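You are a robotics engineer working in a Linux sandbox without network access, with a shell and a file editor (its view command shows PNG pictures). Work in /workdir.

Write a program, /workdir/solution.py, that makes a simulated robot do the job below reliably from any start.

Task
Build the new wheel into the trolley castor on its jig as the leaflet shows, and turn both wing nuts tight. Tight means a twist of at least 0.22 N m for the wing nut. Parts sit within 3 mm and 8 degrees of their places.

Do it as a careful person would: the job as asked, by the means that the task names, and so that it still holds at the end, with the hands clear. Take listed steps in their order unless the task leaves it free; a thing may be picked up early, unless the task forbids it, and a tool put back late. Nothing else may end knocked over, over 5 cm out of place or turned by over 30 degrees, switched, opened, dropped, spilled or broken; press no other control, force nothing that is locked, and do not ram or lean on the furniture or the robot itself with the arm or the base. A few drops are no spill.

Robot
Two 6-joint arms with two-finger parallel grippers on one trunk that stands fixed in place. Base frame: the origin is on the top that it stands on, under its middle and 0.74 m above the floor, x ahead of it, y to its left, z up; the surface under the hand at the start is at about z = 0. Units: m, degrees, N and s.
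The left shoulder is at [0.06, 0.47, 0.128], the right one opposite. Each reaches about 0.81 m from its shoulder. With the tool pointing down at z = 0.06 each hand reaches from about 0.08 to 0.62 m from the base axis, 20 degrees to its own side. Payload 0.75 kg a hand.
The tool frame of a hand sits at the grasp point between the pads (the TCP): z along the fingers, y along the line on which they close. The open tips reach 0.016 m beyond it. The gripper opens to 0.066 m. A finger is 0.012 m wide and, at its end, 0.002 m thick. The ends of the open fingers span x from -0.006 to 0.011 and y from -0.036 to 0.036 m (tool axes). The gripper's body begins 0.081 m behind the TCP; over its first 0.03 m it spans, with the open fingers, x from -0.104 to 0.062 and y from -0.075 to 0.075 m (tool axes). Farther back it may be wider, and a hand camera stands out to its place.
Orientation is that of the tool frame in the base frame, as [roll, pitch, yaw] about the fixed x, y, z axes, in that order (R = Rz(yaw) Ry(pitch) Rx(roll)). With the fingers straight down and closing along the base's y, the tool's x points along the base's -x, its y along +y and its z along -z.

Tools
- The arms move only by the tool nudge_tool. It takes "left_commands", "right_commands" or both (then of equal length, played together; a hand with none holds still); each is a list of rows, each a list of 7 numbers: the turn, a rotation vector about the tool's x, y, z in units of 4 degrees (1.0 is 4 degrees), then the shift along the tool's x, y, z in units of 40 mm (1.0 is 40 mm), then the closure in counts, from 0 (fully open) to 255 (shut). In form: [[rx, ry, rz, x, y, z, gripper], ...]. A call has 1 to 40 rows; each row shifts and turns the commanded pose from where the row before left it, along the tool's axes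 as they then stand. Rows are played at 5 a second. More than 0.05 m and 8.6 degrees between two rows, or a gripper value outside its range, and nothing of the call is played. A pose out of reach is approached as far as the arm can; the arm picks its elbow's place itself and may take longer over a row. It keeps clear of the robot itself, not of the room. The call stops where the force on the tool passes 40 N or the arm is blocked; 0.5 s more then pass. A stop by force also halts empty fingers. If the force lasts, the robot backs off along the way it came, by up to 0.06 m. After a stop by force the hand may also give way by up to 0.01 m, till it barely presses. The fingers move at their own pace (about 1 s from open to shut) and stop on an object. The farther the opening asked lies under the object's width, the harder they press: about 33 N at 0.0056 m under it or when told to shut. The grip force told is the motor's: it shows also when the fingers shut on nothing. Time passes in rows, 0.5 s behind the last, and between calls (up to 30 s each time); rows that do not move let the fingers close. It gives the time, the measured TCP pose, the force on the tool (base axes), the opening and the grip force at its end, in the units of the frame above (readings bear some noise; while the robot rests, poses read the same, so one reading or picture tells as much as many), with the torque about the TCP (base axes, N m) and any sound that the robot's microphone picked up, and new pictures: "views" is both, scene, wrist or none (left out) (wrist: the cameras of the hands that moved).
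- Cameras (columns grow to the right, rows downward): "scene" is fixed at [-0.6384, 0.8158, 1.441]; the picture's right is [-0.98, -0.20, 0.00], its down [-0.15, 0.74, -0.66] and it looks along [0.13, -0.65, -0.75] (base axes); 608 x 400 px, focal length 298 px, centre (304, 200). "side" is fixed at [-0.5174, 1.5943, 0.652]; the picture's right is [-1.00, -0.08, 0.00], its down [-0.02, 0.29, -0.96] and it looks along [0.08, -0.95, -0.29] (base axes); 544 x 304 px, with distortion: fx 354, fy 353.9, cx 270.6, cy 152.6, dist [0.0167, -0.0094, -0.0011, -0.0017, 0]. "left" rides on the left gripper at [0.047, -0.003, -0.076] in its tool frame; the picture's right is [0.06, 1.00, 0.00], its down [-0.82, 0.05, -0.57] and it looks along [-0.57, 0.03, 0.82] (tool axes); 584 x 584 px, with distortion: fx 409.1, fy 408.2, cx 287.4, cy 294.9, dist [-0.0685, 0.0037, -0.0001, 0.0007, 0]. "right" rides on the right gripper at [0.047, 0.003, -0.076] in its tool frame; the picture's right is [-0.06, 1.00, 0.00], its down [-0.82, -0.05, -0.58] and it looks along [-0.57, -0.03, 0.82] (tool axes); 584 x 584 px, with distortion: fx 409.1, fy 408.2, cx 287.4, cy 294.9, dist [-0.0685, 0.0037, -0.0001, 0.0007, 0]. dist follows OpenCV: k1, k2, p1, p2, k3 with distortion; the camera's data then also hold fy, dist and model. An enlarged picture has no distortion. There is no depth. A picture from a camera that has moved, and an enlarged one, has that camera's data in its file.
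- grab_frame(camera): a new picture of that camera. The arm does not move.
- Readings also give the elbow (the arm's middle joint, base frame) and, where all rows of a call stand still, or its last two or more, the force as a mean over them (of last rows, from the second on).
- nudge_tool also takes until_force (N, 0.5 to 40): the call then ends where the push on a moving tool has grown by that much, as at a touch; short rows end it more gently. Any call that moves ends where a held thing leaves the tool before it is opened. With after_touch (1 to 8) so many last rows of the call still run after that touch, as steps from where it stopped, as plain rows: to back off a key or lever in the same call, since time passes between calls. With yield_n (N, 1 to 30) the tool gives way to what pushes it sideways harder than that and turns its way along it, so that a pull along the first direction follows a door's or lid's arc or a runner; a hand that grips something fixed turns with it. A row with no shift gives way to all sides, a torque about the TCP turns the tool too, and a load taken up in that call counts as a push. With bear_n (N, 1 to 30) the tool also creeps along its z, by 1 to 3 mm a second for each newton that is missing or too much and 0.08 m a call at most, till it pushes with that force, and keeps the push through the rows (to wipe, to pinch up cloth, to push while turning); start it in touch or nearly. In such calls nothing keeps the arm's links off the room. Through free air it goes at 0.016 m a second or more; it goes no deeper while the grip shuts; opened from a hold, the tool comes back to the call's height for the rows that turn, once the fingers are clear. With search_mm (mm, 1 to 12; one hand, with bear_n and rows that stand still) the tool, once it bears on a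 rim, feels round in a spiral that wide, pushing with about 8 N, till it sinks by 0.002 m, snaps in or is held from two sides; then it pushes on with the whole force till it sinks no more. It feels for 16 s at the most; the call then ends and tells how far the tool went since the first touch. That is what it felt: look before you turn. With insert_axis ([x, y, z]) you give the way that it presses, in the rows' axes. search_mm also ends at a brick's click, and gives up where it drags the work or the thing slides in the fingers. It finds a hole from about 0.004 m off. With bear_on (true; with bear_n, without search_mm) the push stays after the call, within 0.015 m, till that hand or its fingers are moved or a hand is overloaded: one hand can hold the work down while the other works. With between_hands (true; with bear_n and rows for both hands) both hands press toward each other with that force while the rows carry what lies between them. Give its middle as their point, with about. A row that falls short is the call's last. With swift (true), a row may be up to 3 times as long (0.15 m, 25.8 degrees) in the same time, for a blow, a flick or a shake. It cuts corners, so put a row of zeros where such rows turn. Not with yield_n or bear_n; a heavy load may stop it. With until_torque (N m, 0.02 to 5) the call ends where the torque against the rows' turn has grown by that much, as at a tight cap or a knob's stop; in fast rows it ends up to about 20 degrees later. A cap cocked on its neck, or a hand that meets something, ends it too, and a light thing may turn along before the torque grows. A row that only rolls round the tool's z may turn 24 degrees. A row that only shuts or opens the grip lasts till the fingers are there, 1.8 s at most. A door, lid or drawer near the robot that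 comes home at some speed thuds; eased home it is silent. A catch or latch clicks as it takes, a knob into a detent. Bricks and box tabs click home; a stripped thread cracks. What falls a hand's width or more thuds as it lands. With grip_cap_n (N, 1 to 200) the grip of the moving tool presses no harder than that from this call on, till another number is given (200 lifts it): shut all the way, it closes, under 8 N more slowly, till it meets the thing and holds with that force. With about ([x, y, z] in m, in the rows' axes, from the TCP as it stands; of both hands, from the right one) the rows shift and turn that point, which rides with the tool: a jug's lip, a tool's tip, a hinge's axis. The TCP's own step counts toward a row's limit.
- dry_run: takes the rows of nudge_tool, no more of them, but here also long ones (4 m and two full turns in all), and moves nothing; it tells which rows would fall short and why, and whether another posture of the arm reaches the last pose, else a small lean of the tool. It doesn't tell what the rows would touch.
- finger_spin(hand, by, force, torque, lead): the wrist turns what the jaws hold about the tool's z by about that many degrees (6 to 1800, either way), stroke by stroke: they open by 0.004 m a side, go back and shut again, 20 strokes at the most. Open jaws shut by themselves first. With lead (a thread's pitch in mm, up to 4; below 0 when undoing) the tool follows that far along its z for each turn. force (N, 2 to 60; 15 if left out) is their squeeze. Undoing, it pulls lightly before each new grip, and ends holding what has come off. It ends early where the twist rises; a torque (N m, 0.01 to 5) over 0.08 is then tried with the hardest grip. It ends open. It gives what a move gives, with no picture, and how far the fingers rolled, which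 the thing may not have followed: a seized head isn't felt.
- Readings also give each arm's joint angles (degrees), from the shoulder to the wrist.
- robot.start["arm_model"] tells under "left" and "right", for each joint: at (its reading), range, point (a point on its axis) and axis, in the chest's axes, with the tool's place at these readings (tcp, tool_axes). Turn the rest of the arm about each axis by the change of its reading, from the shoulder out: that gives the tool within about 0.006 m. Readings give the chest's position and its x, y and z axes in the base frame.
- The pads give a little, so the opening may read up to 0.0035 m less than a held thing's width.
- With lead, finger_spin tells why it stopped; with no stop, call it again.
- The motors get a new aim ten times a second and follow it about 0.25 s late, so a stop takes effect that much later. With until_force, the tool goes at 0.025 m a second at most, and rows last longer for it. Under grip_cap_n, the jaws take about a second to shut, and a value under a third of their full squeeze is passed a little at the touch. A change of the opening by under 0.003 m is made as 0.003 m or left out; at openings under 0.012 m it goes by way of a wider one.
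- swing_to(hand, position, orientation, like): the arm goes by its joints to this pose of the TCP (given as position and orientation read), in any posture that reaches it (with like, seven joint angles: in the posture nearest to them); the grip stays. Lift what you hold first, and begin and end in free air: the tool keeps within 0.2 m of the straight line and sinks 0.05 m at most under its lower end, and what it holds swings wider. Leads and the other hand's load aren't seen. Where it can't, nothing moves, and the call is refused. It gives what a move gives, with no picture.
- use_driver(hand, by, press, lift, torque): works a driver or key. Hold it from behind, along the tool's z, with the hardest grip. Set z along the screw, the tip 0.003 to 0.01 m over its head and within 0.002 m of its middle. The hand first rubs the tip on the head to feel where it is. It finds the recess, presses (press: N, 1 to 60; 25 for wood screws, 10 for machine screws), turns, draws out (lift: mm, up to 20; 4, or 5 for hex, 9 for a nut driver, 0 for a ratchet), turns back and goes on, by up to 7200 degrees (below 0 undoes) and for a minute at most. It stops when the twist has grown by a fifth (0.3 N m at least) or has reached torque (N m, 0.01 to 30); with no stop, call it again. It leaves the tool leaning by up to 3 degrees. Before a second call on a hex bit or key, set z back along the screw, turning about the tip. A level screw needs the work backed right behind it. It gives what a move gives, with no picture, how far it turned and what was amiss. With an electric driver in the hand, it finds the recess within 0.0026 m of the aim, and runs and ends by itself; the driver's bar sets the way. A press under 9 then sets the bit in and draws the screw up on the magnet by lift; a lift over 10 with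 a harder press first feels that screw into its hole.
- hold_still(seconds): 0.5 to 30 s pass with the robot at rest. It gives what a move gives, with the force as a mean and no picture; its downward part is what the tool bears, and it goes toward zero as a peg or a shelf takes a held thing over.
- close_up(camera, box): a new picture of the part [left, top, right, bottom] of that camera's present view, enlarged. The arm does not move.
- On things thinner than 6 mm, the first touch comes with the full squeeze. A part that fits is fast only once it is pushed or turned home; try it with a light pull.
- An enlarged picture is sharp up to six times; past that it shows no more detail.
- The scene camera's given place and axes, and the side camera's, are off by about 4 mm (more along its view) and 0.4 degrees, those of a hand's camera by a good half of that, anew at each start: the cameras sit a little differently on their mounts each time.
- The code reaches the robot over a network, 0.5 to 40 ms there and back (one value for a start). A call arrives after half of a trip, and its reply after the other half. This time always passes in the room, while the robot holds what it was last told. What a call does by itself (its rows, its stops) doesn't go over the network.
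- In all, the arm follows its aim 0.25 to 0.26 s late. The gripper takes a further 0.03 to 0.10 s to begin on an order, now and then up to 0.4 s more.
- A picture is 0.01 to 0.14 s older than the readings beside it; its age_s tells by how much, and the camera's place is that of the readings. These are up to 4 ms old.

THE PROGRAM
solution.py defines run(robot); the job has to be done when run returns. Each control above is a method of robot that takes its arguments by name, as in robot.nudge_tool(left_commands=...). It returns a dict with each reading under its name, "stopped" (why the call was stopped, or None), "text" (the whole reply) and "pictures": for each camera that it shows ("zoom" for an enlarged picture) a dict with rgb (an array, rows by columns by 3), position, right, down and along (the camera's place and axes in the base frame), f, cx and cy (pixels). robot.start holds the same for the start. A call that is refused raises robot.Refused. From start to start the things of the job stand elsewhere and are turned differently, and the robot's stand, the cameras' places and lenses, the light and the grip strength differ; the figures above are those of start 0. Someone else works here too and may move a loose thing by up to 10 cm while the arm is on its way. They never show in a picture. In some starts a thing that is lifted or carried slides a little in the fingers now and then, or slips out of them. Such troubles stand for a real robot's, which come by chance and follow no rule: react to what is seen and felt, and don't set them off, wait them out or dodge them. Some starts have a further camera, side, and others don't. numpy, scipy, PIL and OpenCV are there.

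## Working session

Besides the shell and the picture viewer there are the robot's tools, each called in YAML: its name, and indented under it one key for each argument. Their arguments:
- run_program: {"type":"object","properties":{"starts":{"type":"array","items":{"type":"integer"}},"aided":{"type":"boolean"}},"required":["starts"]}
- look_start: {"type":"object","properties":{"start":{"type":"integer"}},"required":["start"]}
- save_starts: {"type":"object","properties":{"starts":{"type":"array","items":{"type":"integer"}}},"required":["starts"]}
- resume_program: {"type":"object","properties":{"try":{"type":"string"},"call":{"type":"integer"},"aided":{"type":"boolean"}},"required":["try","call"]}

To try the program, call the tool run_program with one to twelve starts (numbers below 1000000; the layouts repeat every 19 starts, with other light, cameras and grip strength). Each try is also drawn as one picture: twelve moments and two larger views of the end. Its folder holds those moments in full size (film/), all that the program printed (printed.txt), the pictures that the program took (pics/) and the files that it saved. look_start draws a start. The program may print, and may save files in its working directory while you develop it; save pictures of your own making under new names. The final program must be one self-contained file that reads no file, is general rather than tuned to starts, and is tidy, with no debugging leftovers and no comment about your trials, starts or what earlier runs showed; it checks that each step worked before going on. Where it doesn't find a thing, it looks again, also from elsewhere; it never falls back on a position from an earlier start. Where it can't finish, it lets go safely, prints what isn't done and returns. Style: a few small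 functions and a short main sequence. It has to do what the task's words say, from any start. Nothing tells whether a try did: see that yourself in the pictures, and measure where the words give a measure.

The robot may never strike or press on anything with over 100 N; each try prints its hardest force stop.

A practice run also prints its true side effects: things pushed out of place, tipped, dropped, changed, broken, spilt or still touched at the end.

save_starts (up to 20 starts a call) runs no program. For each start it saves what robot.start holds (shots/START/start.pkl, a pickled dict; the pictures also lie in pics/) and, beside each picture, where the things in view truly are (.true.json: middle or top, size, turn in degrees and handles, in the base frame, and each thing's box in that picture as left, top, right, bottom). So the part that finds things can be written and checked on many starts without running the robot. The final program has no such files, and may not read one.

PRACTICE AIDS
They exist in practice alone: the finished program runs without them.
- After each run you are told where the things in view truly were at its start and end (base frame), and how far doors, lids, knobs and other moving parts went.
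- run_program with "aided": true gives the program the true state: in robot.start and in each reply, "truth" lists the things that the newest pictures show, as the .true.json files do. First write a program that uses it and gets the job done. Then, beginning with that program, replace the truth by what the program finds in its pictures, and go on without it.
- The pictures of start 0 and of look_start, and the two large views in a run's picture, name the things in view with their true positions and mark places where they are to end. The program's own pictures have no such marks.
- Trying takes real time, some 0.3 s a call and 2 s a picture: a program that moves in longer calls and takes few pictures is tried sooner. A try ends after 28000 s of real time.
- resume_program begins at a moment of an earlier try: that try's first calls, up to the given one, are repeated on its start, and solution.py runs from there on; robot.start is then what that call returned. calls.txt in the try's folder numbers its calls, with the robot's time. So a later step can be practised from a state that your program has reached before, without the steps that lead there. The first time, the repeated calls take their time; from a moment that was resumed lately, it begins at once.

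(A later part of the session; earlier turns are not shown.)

```bash
cd /workdir && cat src/60_find.py src/70_handle.py
```

```text
# ---------------------------------------------------------------- finding parts

CELL = 4 * MM
TABLE = plan_grid(np.array([0.2, 0.0, 0.0]), 0.68, CELL)[110:240]
CORNERS = ((25, 75, -80), (-25, 75, -80), (-102, 22, -93), (-114, 22, -116), (62, 10, -72), (22, 30, -30))
BODY = np.array([(x, side * y, z) for side in (-1, 1) for x, y, z in CORNERS]) * MM     # the hand, in the tool frame


class Bench:
    """The arms, and what they know of the table."""

    def __init__(self, robot):
        self.robot = robot
        self.arms = [Arm(robot, "left"), Arm(robot, "right")]
        self.jig = None
        self.built = []         # the parts on the jig, with their poses in its frame
        self.busy = None        # the arm that is not parked
        self.left = None        # where the part of the present step was left lying
        self.attempt = 0        # how often the present step has been begun anew
        self.forget()

    def forget(self):
        self.views = []         # wide pictures of the table
        self.room = np.zeros(TABLE.shape[:2], np.float32)       # how far bare table extends round each cell

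    def remember(self, view):
        warmth, green = (np.abs(cv2.GaussianBlur(colour, (0, 0), 2)) for colour in (view.warmth, view.green))
        bare = view.sample((warmth < 0.075) * (green < 0.06) * view.free, view.pixels(TABLE))
        self.room = cv2.distanceTransform(bare | (self.room > 0), cv2.DIST_L2, 5) * CELL
        self.views.append(view)

    def room_at(self, point):
        cell = np.round((point - TABLE[0, 0])[:2] / CELL).astype(int)
        return self.room[tuple(np.clip(cell, 0, np.array(self.room.shape) - 1))]

    def relief(self, points):
        """How high the jig and what is built on it stand at these points."""
        x, y, _ = self.jig.inverse()(np.reshape(points, (-1, 3))).T / MM
        blocks = JIG_BLOCKS + PLATE_BLOCKS * any(kind is PLATE for kind, _ in self.built)
        tops = [top * MM * ((x > start) & (x < end) & (np.abs(y) < half)) for start, end, half, top in blocks]
        tops += [(pose.t[2] + kind.height) * (np.hypot(x * MM - pose.t[0], y * MM) < kind.radius)
                 for kind, pose in self.built if kind is not PLATE]
        return np.max(tops, 0)

    def is_pinned(self, kind, point):
        """Whether a part with its middle at a point sits on a pin."""
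        return kind is not PLATE and any(norm((point - self.pin(x))[:2]) < 8 * MM for x in (AXLE, STUD))

    def use(self, arm):
        if self.busy not in (None, arm):
            park(self.busy)
        self.busy = arm

    def pin(self, x, z=TIP):
        return self.jig((x * MM, 0, z * MM))

    def arm_for(self, point, goal=None):
        """The arm nearest to a point, or of those that reach it the one nearest to a goal."""
        able = [arm for arm in self.arms if arm.distance(point) < 0.555]
        if able and goal is not None:
            return min(able, key=lambda arm: arm.distance(goal))
        return min(self.arms, key=lambda arm: arm.distance(point))


def elbow_room(arm, pose):
    """How far the hand's body stays from the axes of the trunk and of its own shoulder."""
    return min(np.linalg.norm((pose(BODY) - column)[:, :2], axis=1).min() for column in (0 * UP, arm.shoulder))


def clears_robot(arm, pose):
    """Whether the robot lets the arm come down to a pose, with a little to spare."""
    if elbow_room(arm, pose) > 0.15:
        return True
    column = min((0 * UP, arm.shoulder), key=lambda column: norm(column - pose.t))
    pose = pose.moved(6 * MM * unit((column - pose.t) * [1, 1, 0]))
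    start, above, there = (arm.posture(step) for step in (lifted(arm, arm.tool, SAFE), lifted(arm, pose, SAFE), pose))
    if above is None or there is None:
        return False
    rows = arm.rows([arm.angles, *np.linspace(arm.angles if start is None else start, above, 5), there])
    return "meet" not in arm.robot.dry_run(**{f"{arm.name}_commands": rows})["text"]


def awkwardness(bench, arm, pose):
    """The cost of a pose: for a wound-up wrist, and for the hand's body near robot, leaflet, jig or boards."""
    angles, body, room = arm.posture(pose), pose(BODY), elbow_room(arm, pose)
    if angles is None or room < 0.05 or body[:, 2].min() < 8 * MM:
        return np.inf
    leaflet = max((body[:, 0] - 0.4 * body[:, 2] - np.maximum(np.abs(body[:, 1]) - 0.4, 0)).max() - 0.33, 0)
    jig = np.all(np.abs(bench.jig.inverse()(body)) < [0.12, 0.06, 0.09], axis=1).sum()
    boards = sum(point[2] < 24 * MM and bench.room_at(point) < 12 * MM for point in body)
    return 0.15 * angles[5] ** 2 + 0.3 * angles[3] ** 2 + 60 * leaflet + 60 * max(0.1 - room, 0) + 2 * (jig + boards)


def easiest(bench, arm, poses, cost=lambda pose: 0):
    """The pose of least cost, or None where none is in reach."""
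    costs = [awkwardness(bench, arm, pose) + cost(pose) for pose in poses]
    return next((poses[i] for i in np.argsort(costs) if np.isfinite(costs[i]) and clears_robot(arm, poses[i])), None)


def survey(bench, near):
    """Take wide pictures of the table, the nearest to a point first."""
    aside = 0.03 * (bench.attempt > 0) * about(UP, 137 * bench.attempt) @ X
    spots = [aside + (x, side * y, 0.01) for side in (1, -1)
             for x, y in ((0.27, 0.26), (0.33, 0.39), (0.34, 0.15), (0.15, 0.15), (0.14, 0.31), (0.30, 0.04),
                          (0.17, 0.03), (0.05, 0.22), (0.30, 0.54))]
    spots.sort(key=lambda spot: norm(spot - near))
    for spot in [near] + [spot for spot in spots if norm(spot - near) > 0.04]:
        arm = bench.arm_for(spot)
        pose = viewpoint(arm, spot * [1, 1, 0], 0.3, hand_axes(outward(arm, spot), 12), 20)
        if arm.posture(pose) is not None:
            bench.use(arm)
            if not arm.holding:
                arm.spread(OPENING)
            travel(arm, pose)
            view = arm.look()
            bench.remember(view)
            note("survey", view=view, spot=spot)  # dev
            yield view


def on_leaflet(view, point, radius):
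    """Whether what lies round a point at the table's back has not the colour of table or wood."""
    ring = point + np.vstack([circle(radius / MM + gap, 0, count=24)[:, :3] for gap in (8, 16, 24)]) * MM
    ring = ring[view.shows(ring)]
    on_table = len(ring) >= 12 and np.mean(view.sample(view.warmth, view.pixels(ring)[:, None]) > -0.1) >= 0.5
    return point[0] > 0.34 and not on_table


def promise(kind, pose):
    """How much a fit from afar promises. The outline of a leaning washer fits much else."""
    return pose.support * (pose.seen > 20) * (0.53 if kind is WASHER and pose.tilt > 20 else 1)


def candidates(bench, view, kind):
    """The middles of what may be loose parts of a kind in a wide picture, each with its promise."""
    hide_built(view, bench.jig, bench.built)
    points = [point for point in blobs(view, kind, bench.jig) if not on_leaflet(view, point, kind.radius)
              and point[0] > -0.06 and norm(point) > 0.07 and min(arm.distance(point) for arm in bench.arms) > 0.11]
    poses = [recognise(view, kind, point, 0.3 * kind.radius + 5 * MM) for point in points]
    found = [(promise(kind, pose), pose(kind.middle)) for pose in poses if pose]
    return [(support, point) for support, point in found if support > 0.44]


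def hide_twin(bench, view, kind):
    """Leave out the part that was built in last, if it is of the same kind."""
    hide_built(view, bench.jig, [part for part in bench.built[-1:] if part[0] is kind])


def strays(bench, kind, x):
    """Candidates for a part that fell onto the jig, round a place along it."""
    middle = bench.pin(x, 40)
    arm = bench.arm_for(middle)
    bench.use(arm)
    arm.spread(OPENING)
    axes = hand_axes(outward(arm, middle) + wrap(50 * bench.attempt - 50, 130), 18)
    travel(arm, lifted(arm, viewpoint(arm, middle, 0.22, axes, 20), SAFE))
    view = arm.look_closely(middle, 0.17)
    hide_twin(bench, view, kind)
    sample("strays", view, kind, middle=middle)  # dev
    poses = []
    for spot in plan_grid(middle, 0.064, 0.032).reshape(-1, 3):
        tops = bench.relief(plan_grid(spot, 0.016, 0.004))
        for low, high in ((5, 27), (27, 52), (52, 70)):
            level = tops[(tops > low * MM) & (tops < high * MM)]
            if len(level):
                poses.append(recognise(view, kind, np.r_[spot[:2], np.median(level) + kind.height / 2], 18 * MM))
    found = [(promise(kind, pose), pose(kind.middle)) for pose in poses if pose]
    note("strays", view=view, best=[(round(s, 2), (p * 1e3).round().tolist()) for s, p in sorted(found, key=lambda f: -f[0])[:5]])  # dev
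    return [(support, point) for support, point in found if support > 0.44 and not bench.is_pinned(kind, point)]


def inspect(bench, arm, kind, point, aside):
    """Look closely at where a part's middle may be, with the hand turned about `aside` from its present way.

    Returns the arm, its picture and the part's pose, or None.
    """
    bench.use(arm)
    highest = bench.relief(plan_grid(point, 0.056, 0.004)).max()
    height = max(kind.height / 2 + 48 * MM + 0.7 * kind.radius, highest + 32 * MM - point[2])
    turns = [hand_axes(outward(arm, point) - arm.side * yaw, pitch) for yaw in range(10, 360, 30) for pitch in (0, 20)]
    pose = easiest(bench, arm, [Pose(R, point - height * R[:, 2]) for R in turns],
                   lambda pose: abs(abs(wrap(pose.yaw - arm.tool.yaw)) - aside) / 100 + (180 - pose.tilt) / 5)
    if pose is None:
        return None
    arm.spread(OPENING)
    travel(arm, pose)
    view = arm.look_closely(point, 2 * kind.radius + 55 * MM)
    hide_twin(bench, view, kind)
    sample("inspect", view, kind, point=point)  # dev
    part = identify(view, kind, point)
    note("inspect", view=view, kind=kind, pose=part)  # dev
    return (arm, view, part) if part and not bench.is_pinned(kind, part(kind.middle)) else None


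def leads(bench, kind, near):
    """Lists of candidates: where the part was left and from the pictures at hand, then from each new picture."""
    left = [] if bench.left is None else [(2, bench.left)] * 2
    yield left + [found for view in bench.views for found in candidates(bench, view, kind)]
    for looks, view in enumerate(survey(bench, near)):
        found = candidates(bench, view, kind)
        if bench.attempt and looks == (0 if norm(near - bench.jig.t) < 0.14 else 4):
            found += strays(bench, kind, AXLE) + strays(bench, kind, 50)
        yield found


def find(bench, kind, near, goal):
    """Find a loose part, beginning near a point.

    What a new picture shows at a place that was inspected in vain gets a second look, from another side.
    """
    tried, pool = [], []
    for looks, more in enumerate(leads(bench, kind, near)):
        pool = sorted(pool + more, key=lambda found: found[0])
        while pool and pool[-1][0] > 0.59 - 0.05 * looks:
            support, point = pool.pop()
            before = sum(norm((point - other)[:2]) < 8 * MM for other in tried)
            if before < (2 if support > 0.55 else 1):
                tried.append(point)
                found = inspect(bench, bench.arm_for(point, goal), kind, point, 75 * before)
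                if found:
                    return found
    bench.left = None
    raise Trouble(f"no {kind.name} was found")


def free_spot(bench, arms, room):
    """A place of bare table within easy reach of the given arms."""
    near = np.array([0.18, 0.0, 0.0]) if len(arms) > 1 else np.array([0.12, 0.18 * arms[0].side, 0.0])
    reaches = np.array([np.linalg.norm((TABLE - arm.shoulder)[..., :2], axis=2) for arm in arms])
    usable = (reaches.max(0) < (0.545 if len(arms) > 1 else 0.47)) & (reaches.min(0) > 0.26)
    usable &= (np.abs(TABLE[..., 0] - 0.19) < 0.15) & (np.linalg.norm(TABLE, axis=2) > 0.11)
    strain = 0.5 * np.maximum(reaches.max(0) - 0.42, 0) + 0.05 * np.linalg.norm(TABLE - near, axis=2)
    strain += (len(arms) == 1) * np.maximum(0.2 - np.linalg.norm(TABLE, axis=2), 0)
    for looks, _ in enumerate(chain([None], survey(bench, near))):
        wanted = room + max(30 - 10 * looks, 0) * MM
        worth = np.where(usable & (bench.room > wanted), np.minimum(bench.room, room + 50 * MM) - strain, -np.inf)
        if np.isfinite(worth.max()):
            note("spot", at=TABLE.reshape(-1, 3)[worth.argmax()], room=float(bench.room.ravel()[worth.argmax()]))  # dev
            return TABLE.reshape(-1, 3)[worth.argmax()]
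    raise Trouble("no free place on the table was found")


# ---------------------------------------------------------------- taking and setting down

GAP = 4 * MM            # between a part and each finger before they shut
LEANS = (38.0, -47.0)   # how far the hand can pitch close to the table


def is_toppled(kind, part):
    """Whether a part has to be set upright first."""
    return part.tilt > (25 if kind in (WASHER, BEARING) else 45)


def by_hub(kind, axes):
    """Whether fingers that stand so to a nut close on its hub, not on its wings."""
    return kind is NUT and abs(axes[0, 1]) < 0.8


def in_hand(kind, axes):
    """The pose in the tool frame of a part that is gripped with the tool's axes standing so to its own."""
    ends = np.array([0.5 * MM if kind is NUT else 3 * MM, 0, FINGER_END])
    if by_hub(kind, axes):
        return Pose(axes, UP * 4 * MM - axes @ (ends + 2.5 * MM * X)).inverse()
    return Pose(axes, UP * kind.hold - axes @ ends).inverse()


def righting_grips(kind, part, share):
    """Grips on a toppled part with the hand leaning toward its top, so that a lean the other way rights it."""
    waist, pad = part(UP * (12.3 * MM if kind is NUT else kind.height / 2)), np.array([2.5, 0, 13.0]) * MM
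    leans = LEANS if kind is NUT else (26, 26)
    turns = [hand_axes(heading(part.axis) + yaw, share * lean) for yaw, lean in zip((0, 180), leans)]
    if kind is NUT:
        turns = [align(R[:, 1], part.R[:, 0] * np.sign(part.R[:, 0] @ R[:, 1])) @ R for R in turns]
    return [Pose(R, waist - R @ pad).inverse() @ part for R in turns]


def makeshift_grips(kind, part):
    """Sets of grips that serve to right a part or to move it to a better place; the best set comes first."""
    if is_toppled(kind, part):
        return [righting_grips(kind, part, share) for share in (1, 0.75, 0.5, 0, -0.5)]
    ways = [kind.yaws] + [(0, 20, 160, 180, 200, 340), (40, 140, 220, 320)] * (kind is NUT)
    return [[in_hand(kind, hand_axes(yaw, pitch)) for yaw in yaws for pitch in {lean, -lean}]
            for lean in (0, 15, 30) for yaws in ways]


def clutter(bench, view, kind, part):
    """A cost of tool poses: for the jig in the fingers' way, and for edges in the picture where they come down."""
    def cost(pose):
        tops = bench.relief(pose(fingers))
        depth = max((tops - pose(fingers)[:, 2])[tops > 0], default=0) / MM
        in_the_way = np.inf if depth > 13 else 0.7 * max(depth, 0)
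        return in_the_way + 12 * float(view.sample(edges, view.pixels(pose(room))[:, None]).mean())

    def both(points):
        one = np.array(list(points)) * [MM, MM, -MM] + [0, kind.width / 2, FINGER_END]
        return np.vstack([one, one * [1, -1, 1]])

    view.hide(kind.hull(part), 1.5 * MM)
    tone = cv2.GaussianBlur(view.tone, (0, 0), 0.5 * MM * view.scale(part.t))
    slope = np.linalg.norm(np.dstack(np.gradient(tone, axis=(0, 1))), axis=2) * MM * view.scale(part.t)
    edges = (np.clip(slope / 0.05 - 0.4, 0, 1) * view.free).astype(np.float32)
    room = both(product(range(-5, 12, 2), range(1, 12), (0, 8)))
    fingers = both((x, y, z) for z in range(0, 50, 8) for y in (1 + z / 10, 4 + z / 4, 7 + z / 2.3)
                   for x in np.linspace(-2 - z / 2.7, 8.5 + z / 5, 4))
    return cost


def sighting_pose(kind, pose):
    """From a tool pose that holds a part on a pin's tip, the one from which the camera sees that tip."""
    aside = {WHEEL: 0 * X, PLATE: 33 * MM * Y}.get(kind, (kind.radius + 6 * MM) * X)
    return pose.moved(12 * MM * UP - pose.R @ aside * [1, 1, 0])


def placing(bench, arm, kind, held, x, spare=0.0):
    """The best tool pose that holds a part at the height of the pins' tips with some reach to spare, or None."""
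    def in_reach(pose):
        farther = pose.moved(spare * unit(pose.t - arm.shoulder))
        steps = sighting_pose(kind, farther), farther.moved(22 * MM * UP)
        return all(arm.posture(step) is not None for step in steps)

    yaws = (0,) if kind is PLATE else range(0, 360, 15)
    poses = [bench.jig @ flat_pose((x * MM, 0, TIP * MM), yaw) @ held.inverse() for yaw in yaws]
    return easiest(bench, arm, list(filter(in_reach, poses)),
                   lambda pose: 3 * (kind is not NUT) * (pose.R[:, 1] @ bench.jig.R[:, 0]) ** 4)


def choose_grip(bench, arm, view, kind, part, x):
    """How a part is to lie in the hand, and whether it can go straight to its pin like that."""
    cost, spare = clutter(bench, view, kind, part), (7 + 4 * bench.attempt) * MM
    for pitch in () if is_toppled(kind, part) else (0,) if kind is NUT else (0, -8, 8):
        grips = [in_hand(kind, hand_axes(yaw, pitch)) for yaw in kind.yaws]
        groups = [[held] for held in grips] if kind is PLATE else [grips]
        grips = [held for group in groups if placing(bench, arm, kind, group[0], x, spare) for held in group]
        pose = easiest(bench, arm, [part @ held.inverse() for held in grips], cost)
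        if pose:
            return pose.inverse() @ part, True
    for grips in makeshift_grips(kind, part):
        poses = [part @ held.inverse() for held in grips]
        poses = [pose for pose in poses if arm.posture(pose.moved(25 * MM * UP)) is not None]
        pose = easiest(bench, arm, poses, cost)
        if pose:
            return pose.inverse() @ part, False
    raise Trouble(f"the {kind.name} is out of reach")


def follow_up(view, kind, pose, slack):
    """The pose of a part that is thought to lie within `slack` of a pose, or None."""
    sample("follow", view, kind, pose=pose)  # dev
    part = home_in(view, kind, pose, slack)
    good = merit(part) > 0.55
    if np.degrees(norm(np.cross(part.axis, pose.axis))) < 2.5:
        level = Pose(align(part.axis, pose.axis) @ part.R, part.t)
        level = level.moved(part(UP * kind.height) - level(UP * kind.height))
        part = refine(view, kind, level, 0.3, (1, 1, 1, 0.05, 0.05, 3))
    note("free", view=view, kind=kind, pose=part)  # dev
    return part if good else None


def let_go(arm, kind, height):
    """Open the fingers a little and lift the hand to a height."""
    arm.ease()
    arm.grip(max(kind.width, arm.opening) + 2 * GAP)
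    note("opened", force=arm.force, z=arm.tool.t[2])  # dev
    rise(arm, height, 12 * MM)


def take(bench, arm, kind, part, held):
    """Pick a part up. Returns its pose in the tool frame."""
    clear = max(kind.height - kind.hold, 4 * MM) + 6 * MM
    bench.use(arm)
    arm.spread(kind.width + 2 * GAP + 4 * MM * is_toppled(kind, part))
    travel(arm, (part @ held.inverse()).moved((clear + 8 * MM) * UP))
    before = part  # dev
    part = follow_up(arm.look_closely(part(kind.middle), 2 * kind.radius + 25 * MM), kind, part, 5 * MM)
    if part is None:
        raise Trouble(f"the {kind.name} is no longer where it was")
    note("again", shift=before.step_to(part), support=part.support)  # dev
    pose = part @ held.inverse()
    arm.glide(arm.raised(pose, PAD, clear + 3 * MM))
    arm.settle(pose, across=0.8 * MM, stride=3.5 * MM, patience=2)
    arm.ease()
    least = 14 * MM if by_hub(kind, held.R.T) else kind.width - 4.5 * MM
    held = arm.tool.inverse() @ part
    held.t[1] -= held(UP * kind.hold)[1]
    arm.grip(0)
    note("gripped", opening=arm.opening, force=arm.reply[f"{arm.name}_grip_force"])  # dev
    for view in bench.views:
        view.hide(kind.hull(part), 4 * MM)
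    gripped = least < arm.opening < kind.width + 1.5 * MM
    if not (gripped and arm.glide(arm.tool.moved(24 * MM * UP), 5 * MM)):
        let_go(arm, kind, pose.t[2] + 30 * MM)
        raise Trouble(f"the {kind.name} did not come up in the fingers")
    bench.left = None
    return held


def lowering(kind, held, spot, yaw):
    """The tool's pose that stands a held part on a spot, as upright as the hand's lean allows."""
    if held.axis[2] > 0 and kind not in (NUT, PLATE):
        held = held @ Pose(about(X, 180), UP * kind.height)
    R = about(UP, yaw) @ held.R.T
    excess = np.degrees(np.arccos(min(-R[2, 2], 1))) - abs(LEANS[int(R[2, 0] < 0)])
    R = about(unit(np.cross(R[:, 2], -UP)), max(excess, 0)) @ R
    ends = np.array([(-2 * MM, 0, FINGER_END), (8.4 * MM, 0, FINGER_END)])
    foot = circle(9 if kind is NUT else kind.width / MM / 2, 0)[:, :3] * MM
    foot = held(np.vstack([foot, foot + min(kind.height, 9 * MM) * UP]))
    return Pose(R, spot - R @ held.t * [1, 1, 0] - UP * ((np.vstack([ends, foot]) @ R[2]).min() + 2.5 * MM))


def set_down(bench, arm, kind, held, spot):
    """Stand a held part on the table; one that may fall over again, so that it is then easy to take."""
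    def cost(pose):
        part = pose @ held
        again = min(awkwardness(bench, arm, part @ grip.inverse()) for grip in righting_grips(kind, part, 1))
        return min(again, 6) if part.tilt > 25 else 0

    poses = [lowering(kind, held, spot, yaw) for yaw in range(0, 360, 15)]
    pose = easiest(bench, arm, [pose for pose in poses if arm.posture(pose.moved(0.03 * UP)) is not None], cost)
    if pose is None:
        raise Trouble(f"the {kind.name} cannot be set down")
    bench.use(arm)
    travel(arm, arm.raised(pose, held.t, 12 * MM))
    arm.settle(pose, held.t, guided=np.inf, stride=2 * MM, patience=2)
    let_go(arm, kind, pose.t[2] + 35 * MM)


def fetch(bench, kind, x, near):
    """Get a part upright into a hand that reaches its pin. Returns that arm and the part's pose in its hand."""
    fitter = bench.arm_for(bench.pin(x))
    for _ in range(6):
        arm, view, part = find(bench, kind, near, bench.pin(x))
        bench.left = part(kind.middle)
        if part.tilt < 2.5:
            part = flat_pose(part.t, part.yaw)
        held, ready = choose_grip(bench, arm, view, kind, part, x)
        note("grip", arm=arm.name, ready=ready, lean=180 - held.tilt)  # dev
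        if ready:
            return arm, take(bench, arm, kind, part, held)
        if is_toppled(kind, part):
            spot = free_spot(bench, [arm], 0.05)
        else:
            spot = free_spot(bench, [arm] if arm is fitter else [arm, fitter], kind.radius + 6 * MM)
        set_down(bench, arm, kind, take(bench, arm, kind, part, held), spot)
        near = bench.left = spot + kind.middle
    raise Trouble(f"the {kind.name} could not be got into the right grip")
```

```bash
cd /workdir && cat src/40_arm.py src/72_fit.py src/75_nut.py src/80_steps.py src/90_main.py
```

```text
# ---------------------------------------------------------------- the arms

OPENING = 66.0 * MM
PAD = np.array([2.0, 0.0, 12.0]) * MM     # the middle of the pads' ends, in the tool frame
FINGER_END = 15.7 * MM


class Trouble(Exception):
    """A step did not work, but can be tried again."""


class InTheWay(Trouble):
    """The robot's own body bars a move."""


class Stuck(Exception):
    """The job cannot be finished."""


def finger_outline(opening):
    """The edges of both fingers, each with the finger on the same hand of its tangent."""
    edges = [((8.4, 0, 15.7), (-2.0, 0, 15.7), 8), ((-2.0, 0, 15.7), (-18.6, 4.6, -30), 24),
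             ((13.0, 13.1, -10), (7.9, 2.1, 15.7), 20)]
    rows = []
    for side in (-1, 1):
        for a, b, count in edges:
            ends = [(np.array(end) + [0, opening / MM / 2, 0]) * [1, side, 1] for end in (a, b)]
            rows.append(line(*ends[::side], count + 2)[1:-1])
    return lambda eye: np.vstack(rows)


def picture_camera(picture):
    axes = np.stack([picture["right"], picture["down"], picture["along"]], 1)
    return Pose(squared_up(axes), picture["position"])


class Arm:
    """One arm. Its poses are true ones: the joints' offsets and friction are allowed for here."""

    JOINTS = [0, 1, 3, 4, 5, 6]
    SOFTNESS = np.radians(1) / np.array([5.4, 5.4, 4.3, 2.2, 2.2, 0.3])     # a joint's give per N m

    def __init__(self, robot, name):
        self.robot, self.name = robot, name
        start = robot.start
        model, chest = start["arm_model"][name], np.array(start["chest position"])
        self.home_angles = np.radians(model["at"])[self.JOINTS]
        self.limits = np.radians(model["range"])[self.JOINTS]
        self.points = np.array(model["point"])[self.JOINTS] + chest
        self.axes = unit(np.array(model["axis"])[self.JOINTS])
        self.home = Pose(squared_up(np.transpose(model["tool_axes"])), model["tcp"] + chest)
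        self.shoulder = self.points[1]
        self.side = np.sign(self.shoulder[1])
        self.offsets = np.zeros(6)      # true joint angles less read ones
        self.lag = np.zeros(6)          # commanded joint angles less read ones
        self.closure = 0.0
        self.neutral = np.zeros(2)
        self.read(start)
        self.mount = self.tool.inverse() @ picture_camera(start["pictures"][name])

    # kinematics

    def chain(self, angles):
        """The tool's pose and its Jacobian."""
        R, t, points, axes = np.eye(3), np.zeros(3), [], []
        for point, axis, angle in zip(self.points, self.axes, angles - self.home_angles):
            points.append(R @ point + t)
            axes.append(R @ axis)
            R = R @ turn(axis * angle)
            t = points[-1] - R @ point
        pose = Pose(R, t) @ self.home
        return pose, np.vstack([np.cross(axes, pose.t - points).T, np.transpose(axes)])

    def solve(self, pose, angles):
        """The joint angles near the given ones for a pose, and by how much they miss it."""
        for _ in range(30):
            reached, jacobian = self.chain(angles)
            miss = reached.step_to(pose)
            if norm(miss) < 1e-5:
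                break
            step = np.linalg.solve(jacobian.T @ jacobian + 1e-5 * np.eye(6), jacobian.T @ miss)
            angles = angles + step * min(1, 0.4 / np.abs(step).max())
        return angles, norm(miss)

    def posture(self, pose):
        """The read joint angles for a true pose, or None where it is not well within reach."""
        outward = pose.t - 0.2 * pose.axis - self.shoulder
        if norm(outward) > 0.598:
            return None
        angles = np.radians([-self.side * heading(outward), 10, 80, 0, 85, 0])
        across = self.chain(angles)[0].R.T @ pose.R[:, 0]
        angles[5] = np.radians(heading(across)) * np.sign(self.axes[5] @ self.home.axis)
        angles, miss = self.solve(pose, angles)
        angles = np.radians(wrap(np.degrees(angles - self.offsets)))
        margin = np.radians([5, 4, 10, 70, 4, 4])
        inside = np.all(angles > self.limits[:, 0] + margin) and np.all(angles < self.limits[:, 1] - margin)
        return angles if miss < 1e-3 and inside and angles[4] > 0.25 else None

    def read(self, reply):
        self.reply = reply
        rotation = Rotation.from_euler("xyz", reply[f"{self.name}_orientation"], degrees=True).as_matrix()
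        angles = np.radians(reply[f"{self.name}_joint angles"])[self.JOINTS]
        self.angles = self.solve(Pose(rotation, reply[f"{self.name}_position"]), angles)[0]
        self.opening = reply[f"{self.name}_grip_width"]
        self.force = np.array(reply[f"{self.name}_contact_force"])
        self.torque = np.array(reply[f"{self.name}_wrist_torque"])

    @property
    def tool(self):
        return self.chain(self.angles + self.offsets)[0]

    @property
    def wrist(self):
        """The last joint's angle; it grows as the tool turns about its z."""
        return float(np.degrees(self.angles[5]) * np.sign(self.axes[5] @ self.home.axis))

    @property
    def holding(self):
        return self.closure > 250 and self.opening > 5 * MM

    def distance(self, point):
        return norm((point - self.shoulder)[:2])

    # motion

    def play(self, angles):
        """How far each joint's command has to lead for the joint to move at all."""
        return np.radians([0.15, 1.5 * self.distance(self.chain(angles)[0].t), 0.28, 0.1, 0.08, 0.03])

    def rows(self, path):
        """The rows that lead from the first of these joint angles through the others."""
        poses = [self.chain(angles)[0] for angles in path]
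        steps = [a.inverse() @ b for a, b in zip(poses, poses[1:])]
        return [np.r_[np.degrees(turn_of(step.R)) / 4, step.t / 0.04, self.closure].tolist() for step in steps]

    def follow(self, path):
        """Lead the joints through these read angles, a row for each."""
        origin, before, lag = self.angles, self.angles, self.lag
        commands = [before + lag]
        for angles in path:
            play = self.play(angles)
            lag = np.clip(lag + 20 * (angles - before), -play, play)
            commands.append(angles + lag)
            before = angles
        self.send(self.rows(commands))
        moved = self.angles - origin
        trailing = (np.abs(moved) > play + 0.003) & (len(path) < 3)
        lag = np.where(trailing, np.sign(moved) * play, np.clip(before + lag - self.angles, -play, play))
        self.lag = 0 * lag if self.reply["stopped"] else lag

    def send(self, rows, **options):
        rows = [[float(value) for value in row] for row in rows]
        self.read(self.robot.nudge_tool(**{f"{self.name}_commands": rows}, views="none", **options))
        if self.reply["stopped"]:  # dev
            note("STOPPED", why=self.reply["stopped"])  # dev

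    def glide(self, pose, pace=30 * MM):
        """Go straight to a pose, by `pace` a row at the most. Tells whether nothing stopped the arm."""
        goal, start = self.posture(pose), self.tool
        if goal is None:
            raise Trouble(f"the {self.name} arm cannot reach {pose.t.round(3)}")
        origin, swing = self.angles, np.degrees(np.abs(goal - self.angles))
        degrees = max(swing[0] + swing[5], swing[1:5].sum() / 2, swing[3:5].sum())
        count = max(norm(pose.t - start.t) / pace, degrees / 6)
        if count > 3:
            shares = np.linspace(0, 1, int(np.ceil(count * 1.3)) + 2)[1:]
            shares = shares - 0.3 * np.sin(2 * np.pi * shares) / (2 * np.pi)
        else:
            shares = np.linspace(0, 1, int(np.ceil(count + 1e-6)) + 1)[1:]
        path = []
        for share in shares:
            between = origin + share * (goal - origin) + self.offsets
            target = Pose(self.chain(between)[0].R, start.t + share * (pose.t - start.t))
            path.append(self.solve(target, between)[0] - self.offsets)
        for first in range(0, len(path), 40):
            piece = path[first:first + 40]
            self.follow(piece)
            if self.reply["stopped"]:
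                return False
            short = norm(self.chain(piece[-1])[0].t - self.chain(self.angles)[0].t)
            if "would meet" in self.reply["text"] and short > 8 * MM:
                raise InTheWay(f"the {self.name} arm would meet the robot")
        return True

    def raised(self, pose, point, rise):
        """The pose from which `settle` comes down by `rise` to a pose."""
        out = (pose(point) - self.shoulder) * [1, 1, 0]
        R = turn(0.75 * rise * np.cross(out, UP) / (out @ out)) @ pose.R
        return Pose(R, pose(point) + rise * UP - R @ point)

    def settle(self, pose, point=PAD, across=0.5 * MM, guided=-np.inf, stride=2.5 * MM, patience=3):
        """Bring a point of the tool over its place in a pose and down to it. Returns how far above it stays.

        Only the shoulder lowers it and only light joints steer it, so that a touch does not push it aside.
        It waits to be centred before it sinks to the height `guided`, and below that it is no longer steered.
        It gives up after `patience` strides without headway, where it presses hard, or where it is stopped.
        """
        stalls = rounds = 0
        while True:
            tool, jacobian = self.chain(self.angles + self.offsets)
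            miss = np.r_[pose(point) - tool(point), tool.step_to(pose)[3:]]
            high, aside, over = -miss[2], norm(miss[:2]), tool(point)[2] - guided
            steered = over > 0
            there = high < 0.7 * MM or stalls >= patience
            sinking = not there and not (steered and over < 9 * MM and aside > across + over / 20 and rounds < 6)
            rounds += not sinking
            note("settle", miss=miss, force=self.force)  # dev
            if there and (not steered or aside < across or rounds > 3) or self.force[2] > 17:
                return high
            miss *= (0.65 if aside < MM else 0.85) * steered
            miss[2] = -min(high, stride) * sinking
            jacobian[:3] += np.cross(jacobian[3:].T, tool.R @ point).T
            joints = [3, 4, 5] + [1] * bool(sinking) + [0] * bool(abs(miss[3:] @ jacobian[3:, 3]) > 0.009)
            weights = np.array([1, 1, 1 if sinking else 0, 0.01, 0.01, 0.01])
            step = np.zeros(6)
            step[joints] = np.linalg.lstsq(weights[:, None] * jacobian[:, joints], weights * miss, rcond=None)[0]
            self.follow([self.angles + step * min(1, 0.03 / max(np.abs(step).max(), 1e-9))])
            if self.reply["stopped"]:
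                return self.tool(point)[2] - pose(point)[2]
            if sinking:
                stalls = stalls + 1 if self.tool(point)[2] - tool(point)[2] > 0.3 * miss[2] else 0

    def bear(self, pose, force):
        """Aim at a pose, with each joint's command leading by as much as it takes to bear a force there."""
        give = self.SOFTNESS[:, None] * self.chain(self.angles)[1][:3].T
        goal = self.solve(pose, self.angles + self.offsets)[0] - self.offsets
        self.send(self.rows(np.linspace(self.angles - give @ self.force, goal - give @ force, 4)))
        self.lag = np.zeros(6)

    def ease(self):
        """Stop pressing down, without leaving the place."""
        for load in (16, 5):
            if self.force[2] > load + 5:
                self.bear(self.tool, load * UP)

    def spread(self, opening):
        """Let the fingers go to this opening during the next move."""
        self.closure = float(np.clip(255 * (1 - opening / OPENING), 0, 255))

    def grip(self, opening, **options):
        self.spread(opening)
        self.send([[0] * 6 + [self.closure]], **options)

    # sight

    def view_of(self, picture):
        view = View(picture, self.tool @ self.mount, self.neutral)
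        view.hide_fingers(self.tool, self.opening)
        return view

    def look(self):
        return self.view_of(self.robot.grab_frame(camera=self.name)["pictures"][self.name])

    def look_closely(self, point, width):
        """An enlarged picture of what lies within `width` round a point."""
        lens = self.robot.start["pictures"][self.name]
        local = (self.tool @ self.mount).inverse()(point)
        flat, size = local[:2] / local[2], min(lens["rgb"].shape[:2])
        middle = flat * (1 + lens["dist"][0] * (flat @ flat)) * lens["f"] + [lens["cx"], lens["cy"]]
        half = int(np.clip(width * lens["f"] / local[2], size / 6, size - 2) / 2)
        column, row = (int(value) for value in np.clip(middle, half, size - 1 - half))
        box = [column - half, row - half, column + half, row + half]
        return self.view_of(self.robot.close_up(camera=self.name, box=box)["pictures"]["zoom"])

    def find_mount(self):
        """Correct the camera's place on the hand by where it sees the fingers, and its colours by the table."""
        picture = self.robot.grab_frame(camera=self.name)["pictures"][self.name]
        view = self.view_of(picture)
        spots = plan_grid(self.tool.t * [1, 1, 0] + 0.1 * X, 0.2, 0.01).reshape(-1, 3)
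        pixels = view.pixels(spots[view.shows(spots)])[:, None]
        self.neutral += [np.median(view.sample(colour, pixels)) for colour in (view.warmth, view.green)]
        view = View(picture, self.mount)
        darkness = -np.log(view.rgb.max(2) + 25) / 2
        reaches, doubt = (6, 4, 2, 1, 0.5, 0.4), (3, 3, 3, 0.01, 0.01, 0.01)
        fingers = fit([view], finger_outline(self.opening), Pose(), reaches, doubt, [darkness])
        if fingers.support > 0.6:
            self.mount = fingers.inverse() @ self.mount
        return fingers.support > 0.6


# ---------------------------------------------------------------- putting parts on the pins

FIRM, LIGHT = 30.0, 7.0     # N as read: the push on a part that fits snugly, and on one that only caught on an edge


def tip_outline(eye):
    return np.vstack([circle(3, 0), flanks(3.87, -7, -1.5, eye)])


def sight_tip(bench, view, x):
    """Correct the jig's place by where a pin's tip is seen. Tells whether it was seen."""
    def worth(pose):
        return pose.support * (pose.seen > 14) - 0.15 * (norm(pose.t - guess.t) > 2.2 * MM)

    guess = Pose(bench.jig.R, bench.pin(x))
    starts = [match(view, tip_outline, [guess], half * MM, 0.15 * MM)[0] for half in (1.5, 4, 11)]
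    doubt = (2, 2, 0.02, 0.02, 0.02, 0.02)
    pose = max((fit([view], tip_outline, start, (0.5, 0.3, 0.2), doubt) for start in starts), key=worth)
    note("tip", view=view, outline=tip_outline, pose=pose, shift=pose.t - guess.t)  # dev
    if worth(pose) > 0.45:
        bench.jig = bench.jig.moved(pose.t - guess.t)
    return worth(pose) > 0.45


def aim(bench, arm, kind, held, x):
    """Look at a held part and at its pin in one picture. Returns its pose in the hand, and whether the pin shows."""
    if kind is PLATE:
        x = min((AXLE, STUD), key=lambda x: norm(bench.pin(x) - (arm.tool @ arm.mount).t))
    tip, part = bench.pin(x), arm.tool @ held
    view = arm.look_closely((part.t + tip) / 2 if kind.radius < 0.02 else part.t, 2 * kind.radius + 38 * MM)
    part = follow_up(view, kind, part, 6 * MM)
    if part is None or not arm.holding:
        raise Trouble(f"the {kind.name} is not in the hand as it was")
    note("held", shift=held.step_to(arm.tool.inverse() @ part), support=part.support)  # dev
    if kind is not WHEEL:
        view.hide(kind.hull(part), 0.3 * MM)
    covered = kind is WHEEL and part(UP * kind.height)[2] > tip[2]
    return arm.tool.inverse() @ part, covered or sight_tip(bench, view, x)


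def thread(bench, arm, kind, held, x, end):
    """Bring a held part's bore over its pin and down it, to the height `end` if it slides freely."""
    def at(z):
        return bench.jig @ flat_pose((x * MM, 0, z * MM), yaw) @ held.inverse()

    pose = placing(bench, arm, kind, held, x)
    if pose is None:
        raise Trouble(f"the pin is out of reach with the {kind.name} held like this")
    yaw = (pose @ held).yaw - bench.jig.yaw
    aside = 0 * X
    for tries in range(5):
        travel(arm, sighting_pose(kind, at(TIP)).moved(aside))
        held, seen = aim(bench, arm, kind, held, x)
        if not seen:
            aside = 7 * MM * about(UP, outward(arm, arm.tool.t) + 180 + wrap(110 * tries + 70, 180)) @ X
            continue
        top = TIP
        if kind is WHEEL:
            go(arm, at(TIP + 8))
            arm.settle(at(TIP + 4), held.t, across=1.2 * MM)
            arm.glide(at(end + 22), 4 * MM)
            held, top = aim(bench, arm, kind, held, x)[0], end + 12
        go(arm, arm.raised(at(top - 3), held.t, 14 * MM), 8 * MM)
        high = arm.settle(at(end), held.t, guided=(top - 1.5) * MM, stride=2 * MM, patience=4)
        if not arm.holding:
            raise Trouble(f"the {kind.name} left the hand")
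        if end + high / MM < top - (1.3 if kind is BEARING else 2.5):
            return
        rise(arm, at(TIP + 12).t[2], 8 * MM)
    raise Trouble(f"the {kind.name} did not go onto its pin")


def press(bench, arm, kind, x, seat, high, push):
    """Push a part down its pin with the finger ends. Returns how far over the top of its place they stop.

    The push is kept straight, but where the part catches on the pin it is rocked to and fro.
    """
    def at(z):
        return Pose(start.R, bench.pin(x, seat) + UP * (kind.height + z) - start.R @ ends)

    ends, start = np.array([3 * MM, 0, FINGER_END]), arm.tool
    arm.spread(kind.rim)
    arm.glide(arm.raised(at(high), ends, 12 * MM), 6 * MM)
    left = high - 2 * MM + arm.settle(at(high - 2 * MM), ends, across=0.6 * MM, guided=at(high)(ends)[2], patience=2)
    stalls = 0
    for _ in range(60):
        load, before = arm.force[2], left
        rocking = (stalls > 0) * (6 + stalls / 2) * about(UP, 135 * stalls) @ X
        force = min(load, push) * UP + rocking if load > 12 or stalls else arm.force
        arm.bear(at(max(left - (4 if push > LIGHT else 2.5) * MM, -3.5 * MM)), force)
        left = arm.tool(ends)[2] - at(0)(ends)[2]
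        stalled = before - left < 0.3 * MM
        stalls = stalls + (load > push) if stalled else 0
        note("press", left=left, miss=arm.tool.step_to(at(left)), force=arm.force)  # dev
        if arm.reply["stopped"] or left < -2.5 * MM or stalled and left < MM or stalls > 8:
            break
    arm.ease()
    rise(arm, start.t[2], 8 * MM)
    note("risen", miss=arm.tool.step_to(at(left)), force=arm.force)  # dev
    return left


def on_pin(bench, arm, kind, x, seat):
    """The pose in which a part is seen on its pin, or None."""
    arm.grip(OPENING)
    yaws = range(0, 180, 10) if kind is NUT else (0,)
    poses = [bench.jig @ flat_pose((x * MM, 0, z * MM), yaw) for z in np.arange(seat - 1, TIP + 2) for yaw in yaws]
    view = arm.look_closely(poses[len(poses) // 2](kind.middle), 2 * kind.radius + 40 * MM)
    for pin in (AXLE, STUD) if kind is not NUT else ():
        view.hide(bench.jig(np.vstack([circle(4, z, pin)[:, :3] for z in (seat + kind.height / MM, TIP)]) * MM), 0)
    sample("placed", view, kind, jig=bench.jig, x=x, seat=seat)  # dev
    step = kind.radius / 40
    best = match(view, kind.outline, poses, max(1.0 * MM, step), step)[:3] + poses[1:2]
    part = max((refine(view, kind, pose, 0.6, (0.5, 0.5, 3, 4, 4, 6)) for pose in best), key=merit)
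    note("placed", view=view, kind=kind, pose=part, high=part.t[2] - seat * MM)  # dev
    return part if merit(part) > (0.45 if kind is NUT else 0.6) else None


def push_home(bench, arm, kind, x, seat):
    """See to it that a part on a pin sits right down on its seat. Tells whether it is there at all."""
    for push in [FIRM] * 5 if kind is BEARING else [LIGHT, LIGHT, FIRM, LIGHT, FIRM]:
        part = on_pin(bench, arm, kind, x, seat)
        high = part.t[2] - seat * MM if part else (TIP - seat) * MM
        if high < 1.2 * MM:
            return True
        left = press(bench, arm, kind, x, seat, high, push)
        if left < 1.0 * MM:
            return bool(part) or left > -1.0 * MM
    raise Stuck(f"the {kind.name} does not go down to its seat")


# ---------------------------------------------------------------- turning the wing nuts

WRENCH = 22 * MM        # with this opening the fingers stand between the wings and push them round
CLEAR = 47 * MM         # with this one they pass outside the wings
WINGS = 80.5            # the height of the finger ends at the last turns
PITCH = 1.25 * MM
TIGHT = 0.7             # N m as read: well over what is asked, for friction shows in the reading


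def roll(arm, angle, pace, **options):
    """Turn the wrist to an angle, by `pace` degrees a row. Tells whether nothing stopped it."""
    degrees = angle - arm.wrist
    count = int(abs(degrees) / pace) + 1
    for first in range(0, count, 40):
        arm.send([[0, 0, degrees / count / 4, 0, 0, 0, arm.closure]] * min(count - first, 40), **options)
        if arm.reply["stopped"]:
            return False
    return True


def centre(arm, hub, tolerance):
    """Stand the open hand upright round the nut."""
    ends = FINGER_END * UP
    for _ in range(4):
        miss = hub - arm.tool(ends)
        note("centre", miss=miss)  # dev
        if norm(miss[:2]) < tolerance and abs(miss[2]) < 1.3 * tolerance:
            return
        R = align(arm.tool.axis, -UP) @ arm.tool.R
        pose = Pose(R, hub - R @ ends)
        if miss[2] > -MM or norm(miss) > 8 * MM:
            arm.glide(arm.raised(pose, ends, 6 * MM), 8 * MM)
        arm.settle(pose, ends, across=MM, stride=2 * MM)


def wind_back(arm, hub, angle):
    """Take the open fingers round the wings to a wrist angle. Where they catch on something, centre them anew."""
    arm.grip(CLEAR)
    for tolerance in (3, 1.2, 1.2, 1.2):
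        centre(arm, hub, tolerance * MM)
        if roll(arm, angle, 20, until_torque=0.12):
            return centre(arm, hub, 2.3 * MM)
        roll(arm, min(arm.wrist + 25, 165), 13)
    raise Trouble("the fingers do not pass round the wing nut")


def tighten(arm):
    """Go on turning in small steps while the twist rises. Tells whether the nut came tight."""
    twists = [0]
    while arm.wrist < 165 and (len(twists) < 8 or max(twists[-3:]) > 0.12):
        degrees = 2 if twists[-1] < TIGHT - 0.2 else 1
        arm.send([[0, 0, degrees / 4, 0, 0, 0, arm.closure], [0] * 6 + [arm.closure]])
        twists.append(arm.torque[2])
        note("tighten", wrist=arm.wrist, torque=arm.torque, force=arm.force)  # dev
        if twists[-1] > TIGHT:
            return True
    return False


def screw_down(bench, arm, x, seat):
    """Turn a wing nut on a pin, stroke by stroke, till it is tight. Tells whether there is one."""
    tight = False
    for _ in range(10):
        nut = on_pin(bench, arm, NUT, x, seat) or on_pin(bench, arm, NUT, x, seat)
        if nut is None:
            return False
        high = nut.t[2] - seat * MM
        if tight and high < 3.5 * MM:
            return True
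        hub = np.r_[nut.t[:2], WINGS * MM + np.clip(high - 3 * PITCH, 0, 3.5 * MM)]
        centre(arm, hub, 1.5 * MM)
        gap = arm.wrist + heading(arm.tool.R.T @ nut.R[:, 0])
        for stroke in range(4):
            pace = 2 if arm.wrist > 160 or tight else 20 if high - stroke * PITCH / 2 > 2.5 * MM else 6
            wind_back(arm, hub, wrap(gap + 78, 180) - 78)
            arm.grip(WRENCH)
            tight = not roll(arm, 90, pace, until_torque=0.1) and tighten(arm)
            gap = arm.wrist - 42
            note("stroke", wrist=arm.wrist, torque=arm.torque, force=arm.force, miss=hub - arm.tool(FINGER_END * UP))  # dev
            roll(arm, arm.wrist - 25, 13)
            if tight:
                break
    raise Stuck("a wing nut does not come tight")


# ---------------------------------------------------------------- the job

# The leaflet's steps: the part, its place along the jig, and the height of its seat (mm).
LEAFLET = [(GUARD, AXLE, 24), (BEARING, AXLE, 30), (SPACER, AXLE, 37), (WHEEL, AXLE, 30), (BEARING, AXLE, 49),
           (GUARD, AXLE, 56), (PLATE, (AXLE + STUD) / 2, 62.5), (WASHER, AXLE, 65), (WASHER, STUD, 66),
           (NUT, AXLE, 67), (NUT, STUD, 68)]


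def finish(bench, arm, kind, x, seat):
    """Seat or tighten a part that is thought to be on its pin. Tells whether it is there."""
    return screw_down(bench, arm, x, seat) if kind is NUT else push_home(bench, arm, kind, x, seat)


def put_on(bench, arm, kind, held, x, seat):
    """Put a held part onto its pin and let go of it."""
    thread(bench, arm, kind, held, x, {WHEEL: seat, PLATE: seat, NUT: TIP - 8}.get(kind, TIP - 12))
    if kind is NUT:
        roll(arm, 130, 15, until_torque=0.15)
    else:
        let_go(arm, kind, (TIP + 30) * MM)


def empty_hands(bench, kind):
    """Set down what a hand still holds. Returns where, or else where that hand was."""
    for arm in bench.arms:
        if arm.holding:
            spot = free_spot(bench, [arm], kind.radius + 10 * MM)
            set_down(bench, arm, kind, in_hand(kind, hand_axes(0)), spot)
            return spot
    return bench.busy.tool.t * [1, 1, 0]


def check_jig(bench):
    """Sight the jig anew, for it stands loose."""
    arm = bench.arm_for(bench.jig.t)
    bench.use(arm)
    arm.spread(OPENING)
    for yaw, distance in ((0, 0.26), (-50, 0.3), (50, 0.3)):
        pose = viewpoint(arm, bench.jig.t, distance, hand_axes(outward(arm, bench.jig.t) + yaw))
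        travel(arm, lifted(arm, pose, SAFE))
        seen = sight_jig(arm, bench.jig, bench.built)
        note("jig", pose=seen, shift=seen and bench.jig.step_to(seen))  # dev
        if seen:
            shift = max(norm((seen((x * MM, 0, 0)) - bench.pin(x))[:2]) for x in (AXLE, STUD))
            if shift > 3 * MM or abs(wrap(seen.yaw - bench.jig.yaw)) > 1:
                bench.jig = flat_pose(seen.t * [1, 1, 0], seen.yaw)
            return


def is_on(bench, kind, x, seat):
    """Look whether a part that left the hand is on its pin, and if so finish with it."""
    arm = bench.arm_for(bench.pin(x))
    bench.use(arm)
    poses = [Pose(hand_axes(bench.jig.yaw + yaw), bench.pin(x, TIP + 35)) for yaw in (0, 180)]
    travel(arm, easiest(bench, arm, poses) or poses[0])
    return bool(on_pin(bench, arm, kind, x, seat)) and finish(bench, arm, kind, x, seat)


def build_in(bench, kind, x, seat):
    """Do one step of the leaflet, beginning anew after a mishap."""
    near = np.array([0.14, -0.26, 0] if kind is NUT else [0.27, 0.26 if kind in (GUARD, BEARING, SPACER) else -0.26, 0])
    brought = False
    for bench.attempt in range(10):
        try:
            if bench.attempt:
                bench.forget()
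                near = empty_hands(bench, kind)
            if brought or kind is NUT:
                check_jig(bench)
            if brought and is_on(bench, kind, x, seat):
                return
            brought = False
            arm, held = fetch(bench, kind, x, near)
            brought = True
            put_on(bench, arm, kind, held, x, seat)
            if finish(bench, arm, kind, x, seat):
                return
        except Trouble as trouble:
            print(f"Trying again: {trouble}")
            note("TROUBLE", why=str(trouble), at=bench.busy.tool.t)  # dev
    raise Stuck(f"the {kind.name} could not be built in")


def withdraw(bench, kind):
    """Let go safely and take the hands clear."""
    try:
        if bench.busy:
            empty_hands(bench, kind)
            park(bench.busy)
    except (Trouble, bench.robot.Refused) as trouble:
        print(f"The hands could not be taken clear: {trouble}")


def run(robot):
    robot = Logged(robot)  # dev
    bench = Bench(robot)
    kind = LEAFLET[0][0]
    try:
        bench.jig = get_bearings(bench.arms)
        for kind, x, seat in LEAFLET:
            note("=====", kind=kind); checkpoint(bench, step=len(bench.built))  # dev
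            build_in(bench, kind, x, seat)
            bench.built.append((kind, Pose(t=(x * MM, 0, seat * MM))))
        print("The castor is built and both wing nuts are tight.")
    except (Trouble, Stuck, robot.Refused) as trouble:
        print(f"Stopped: {trouble}. Not built in:", ", ".join(step[0].name for step in LEAFLET[len(bench.built):]))
    withdraw(bench, kind)
```

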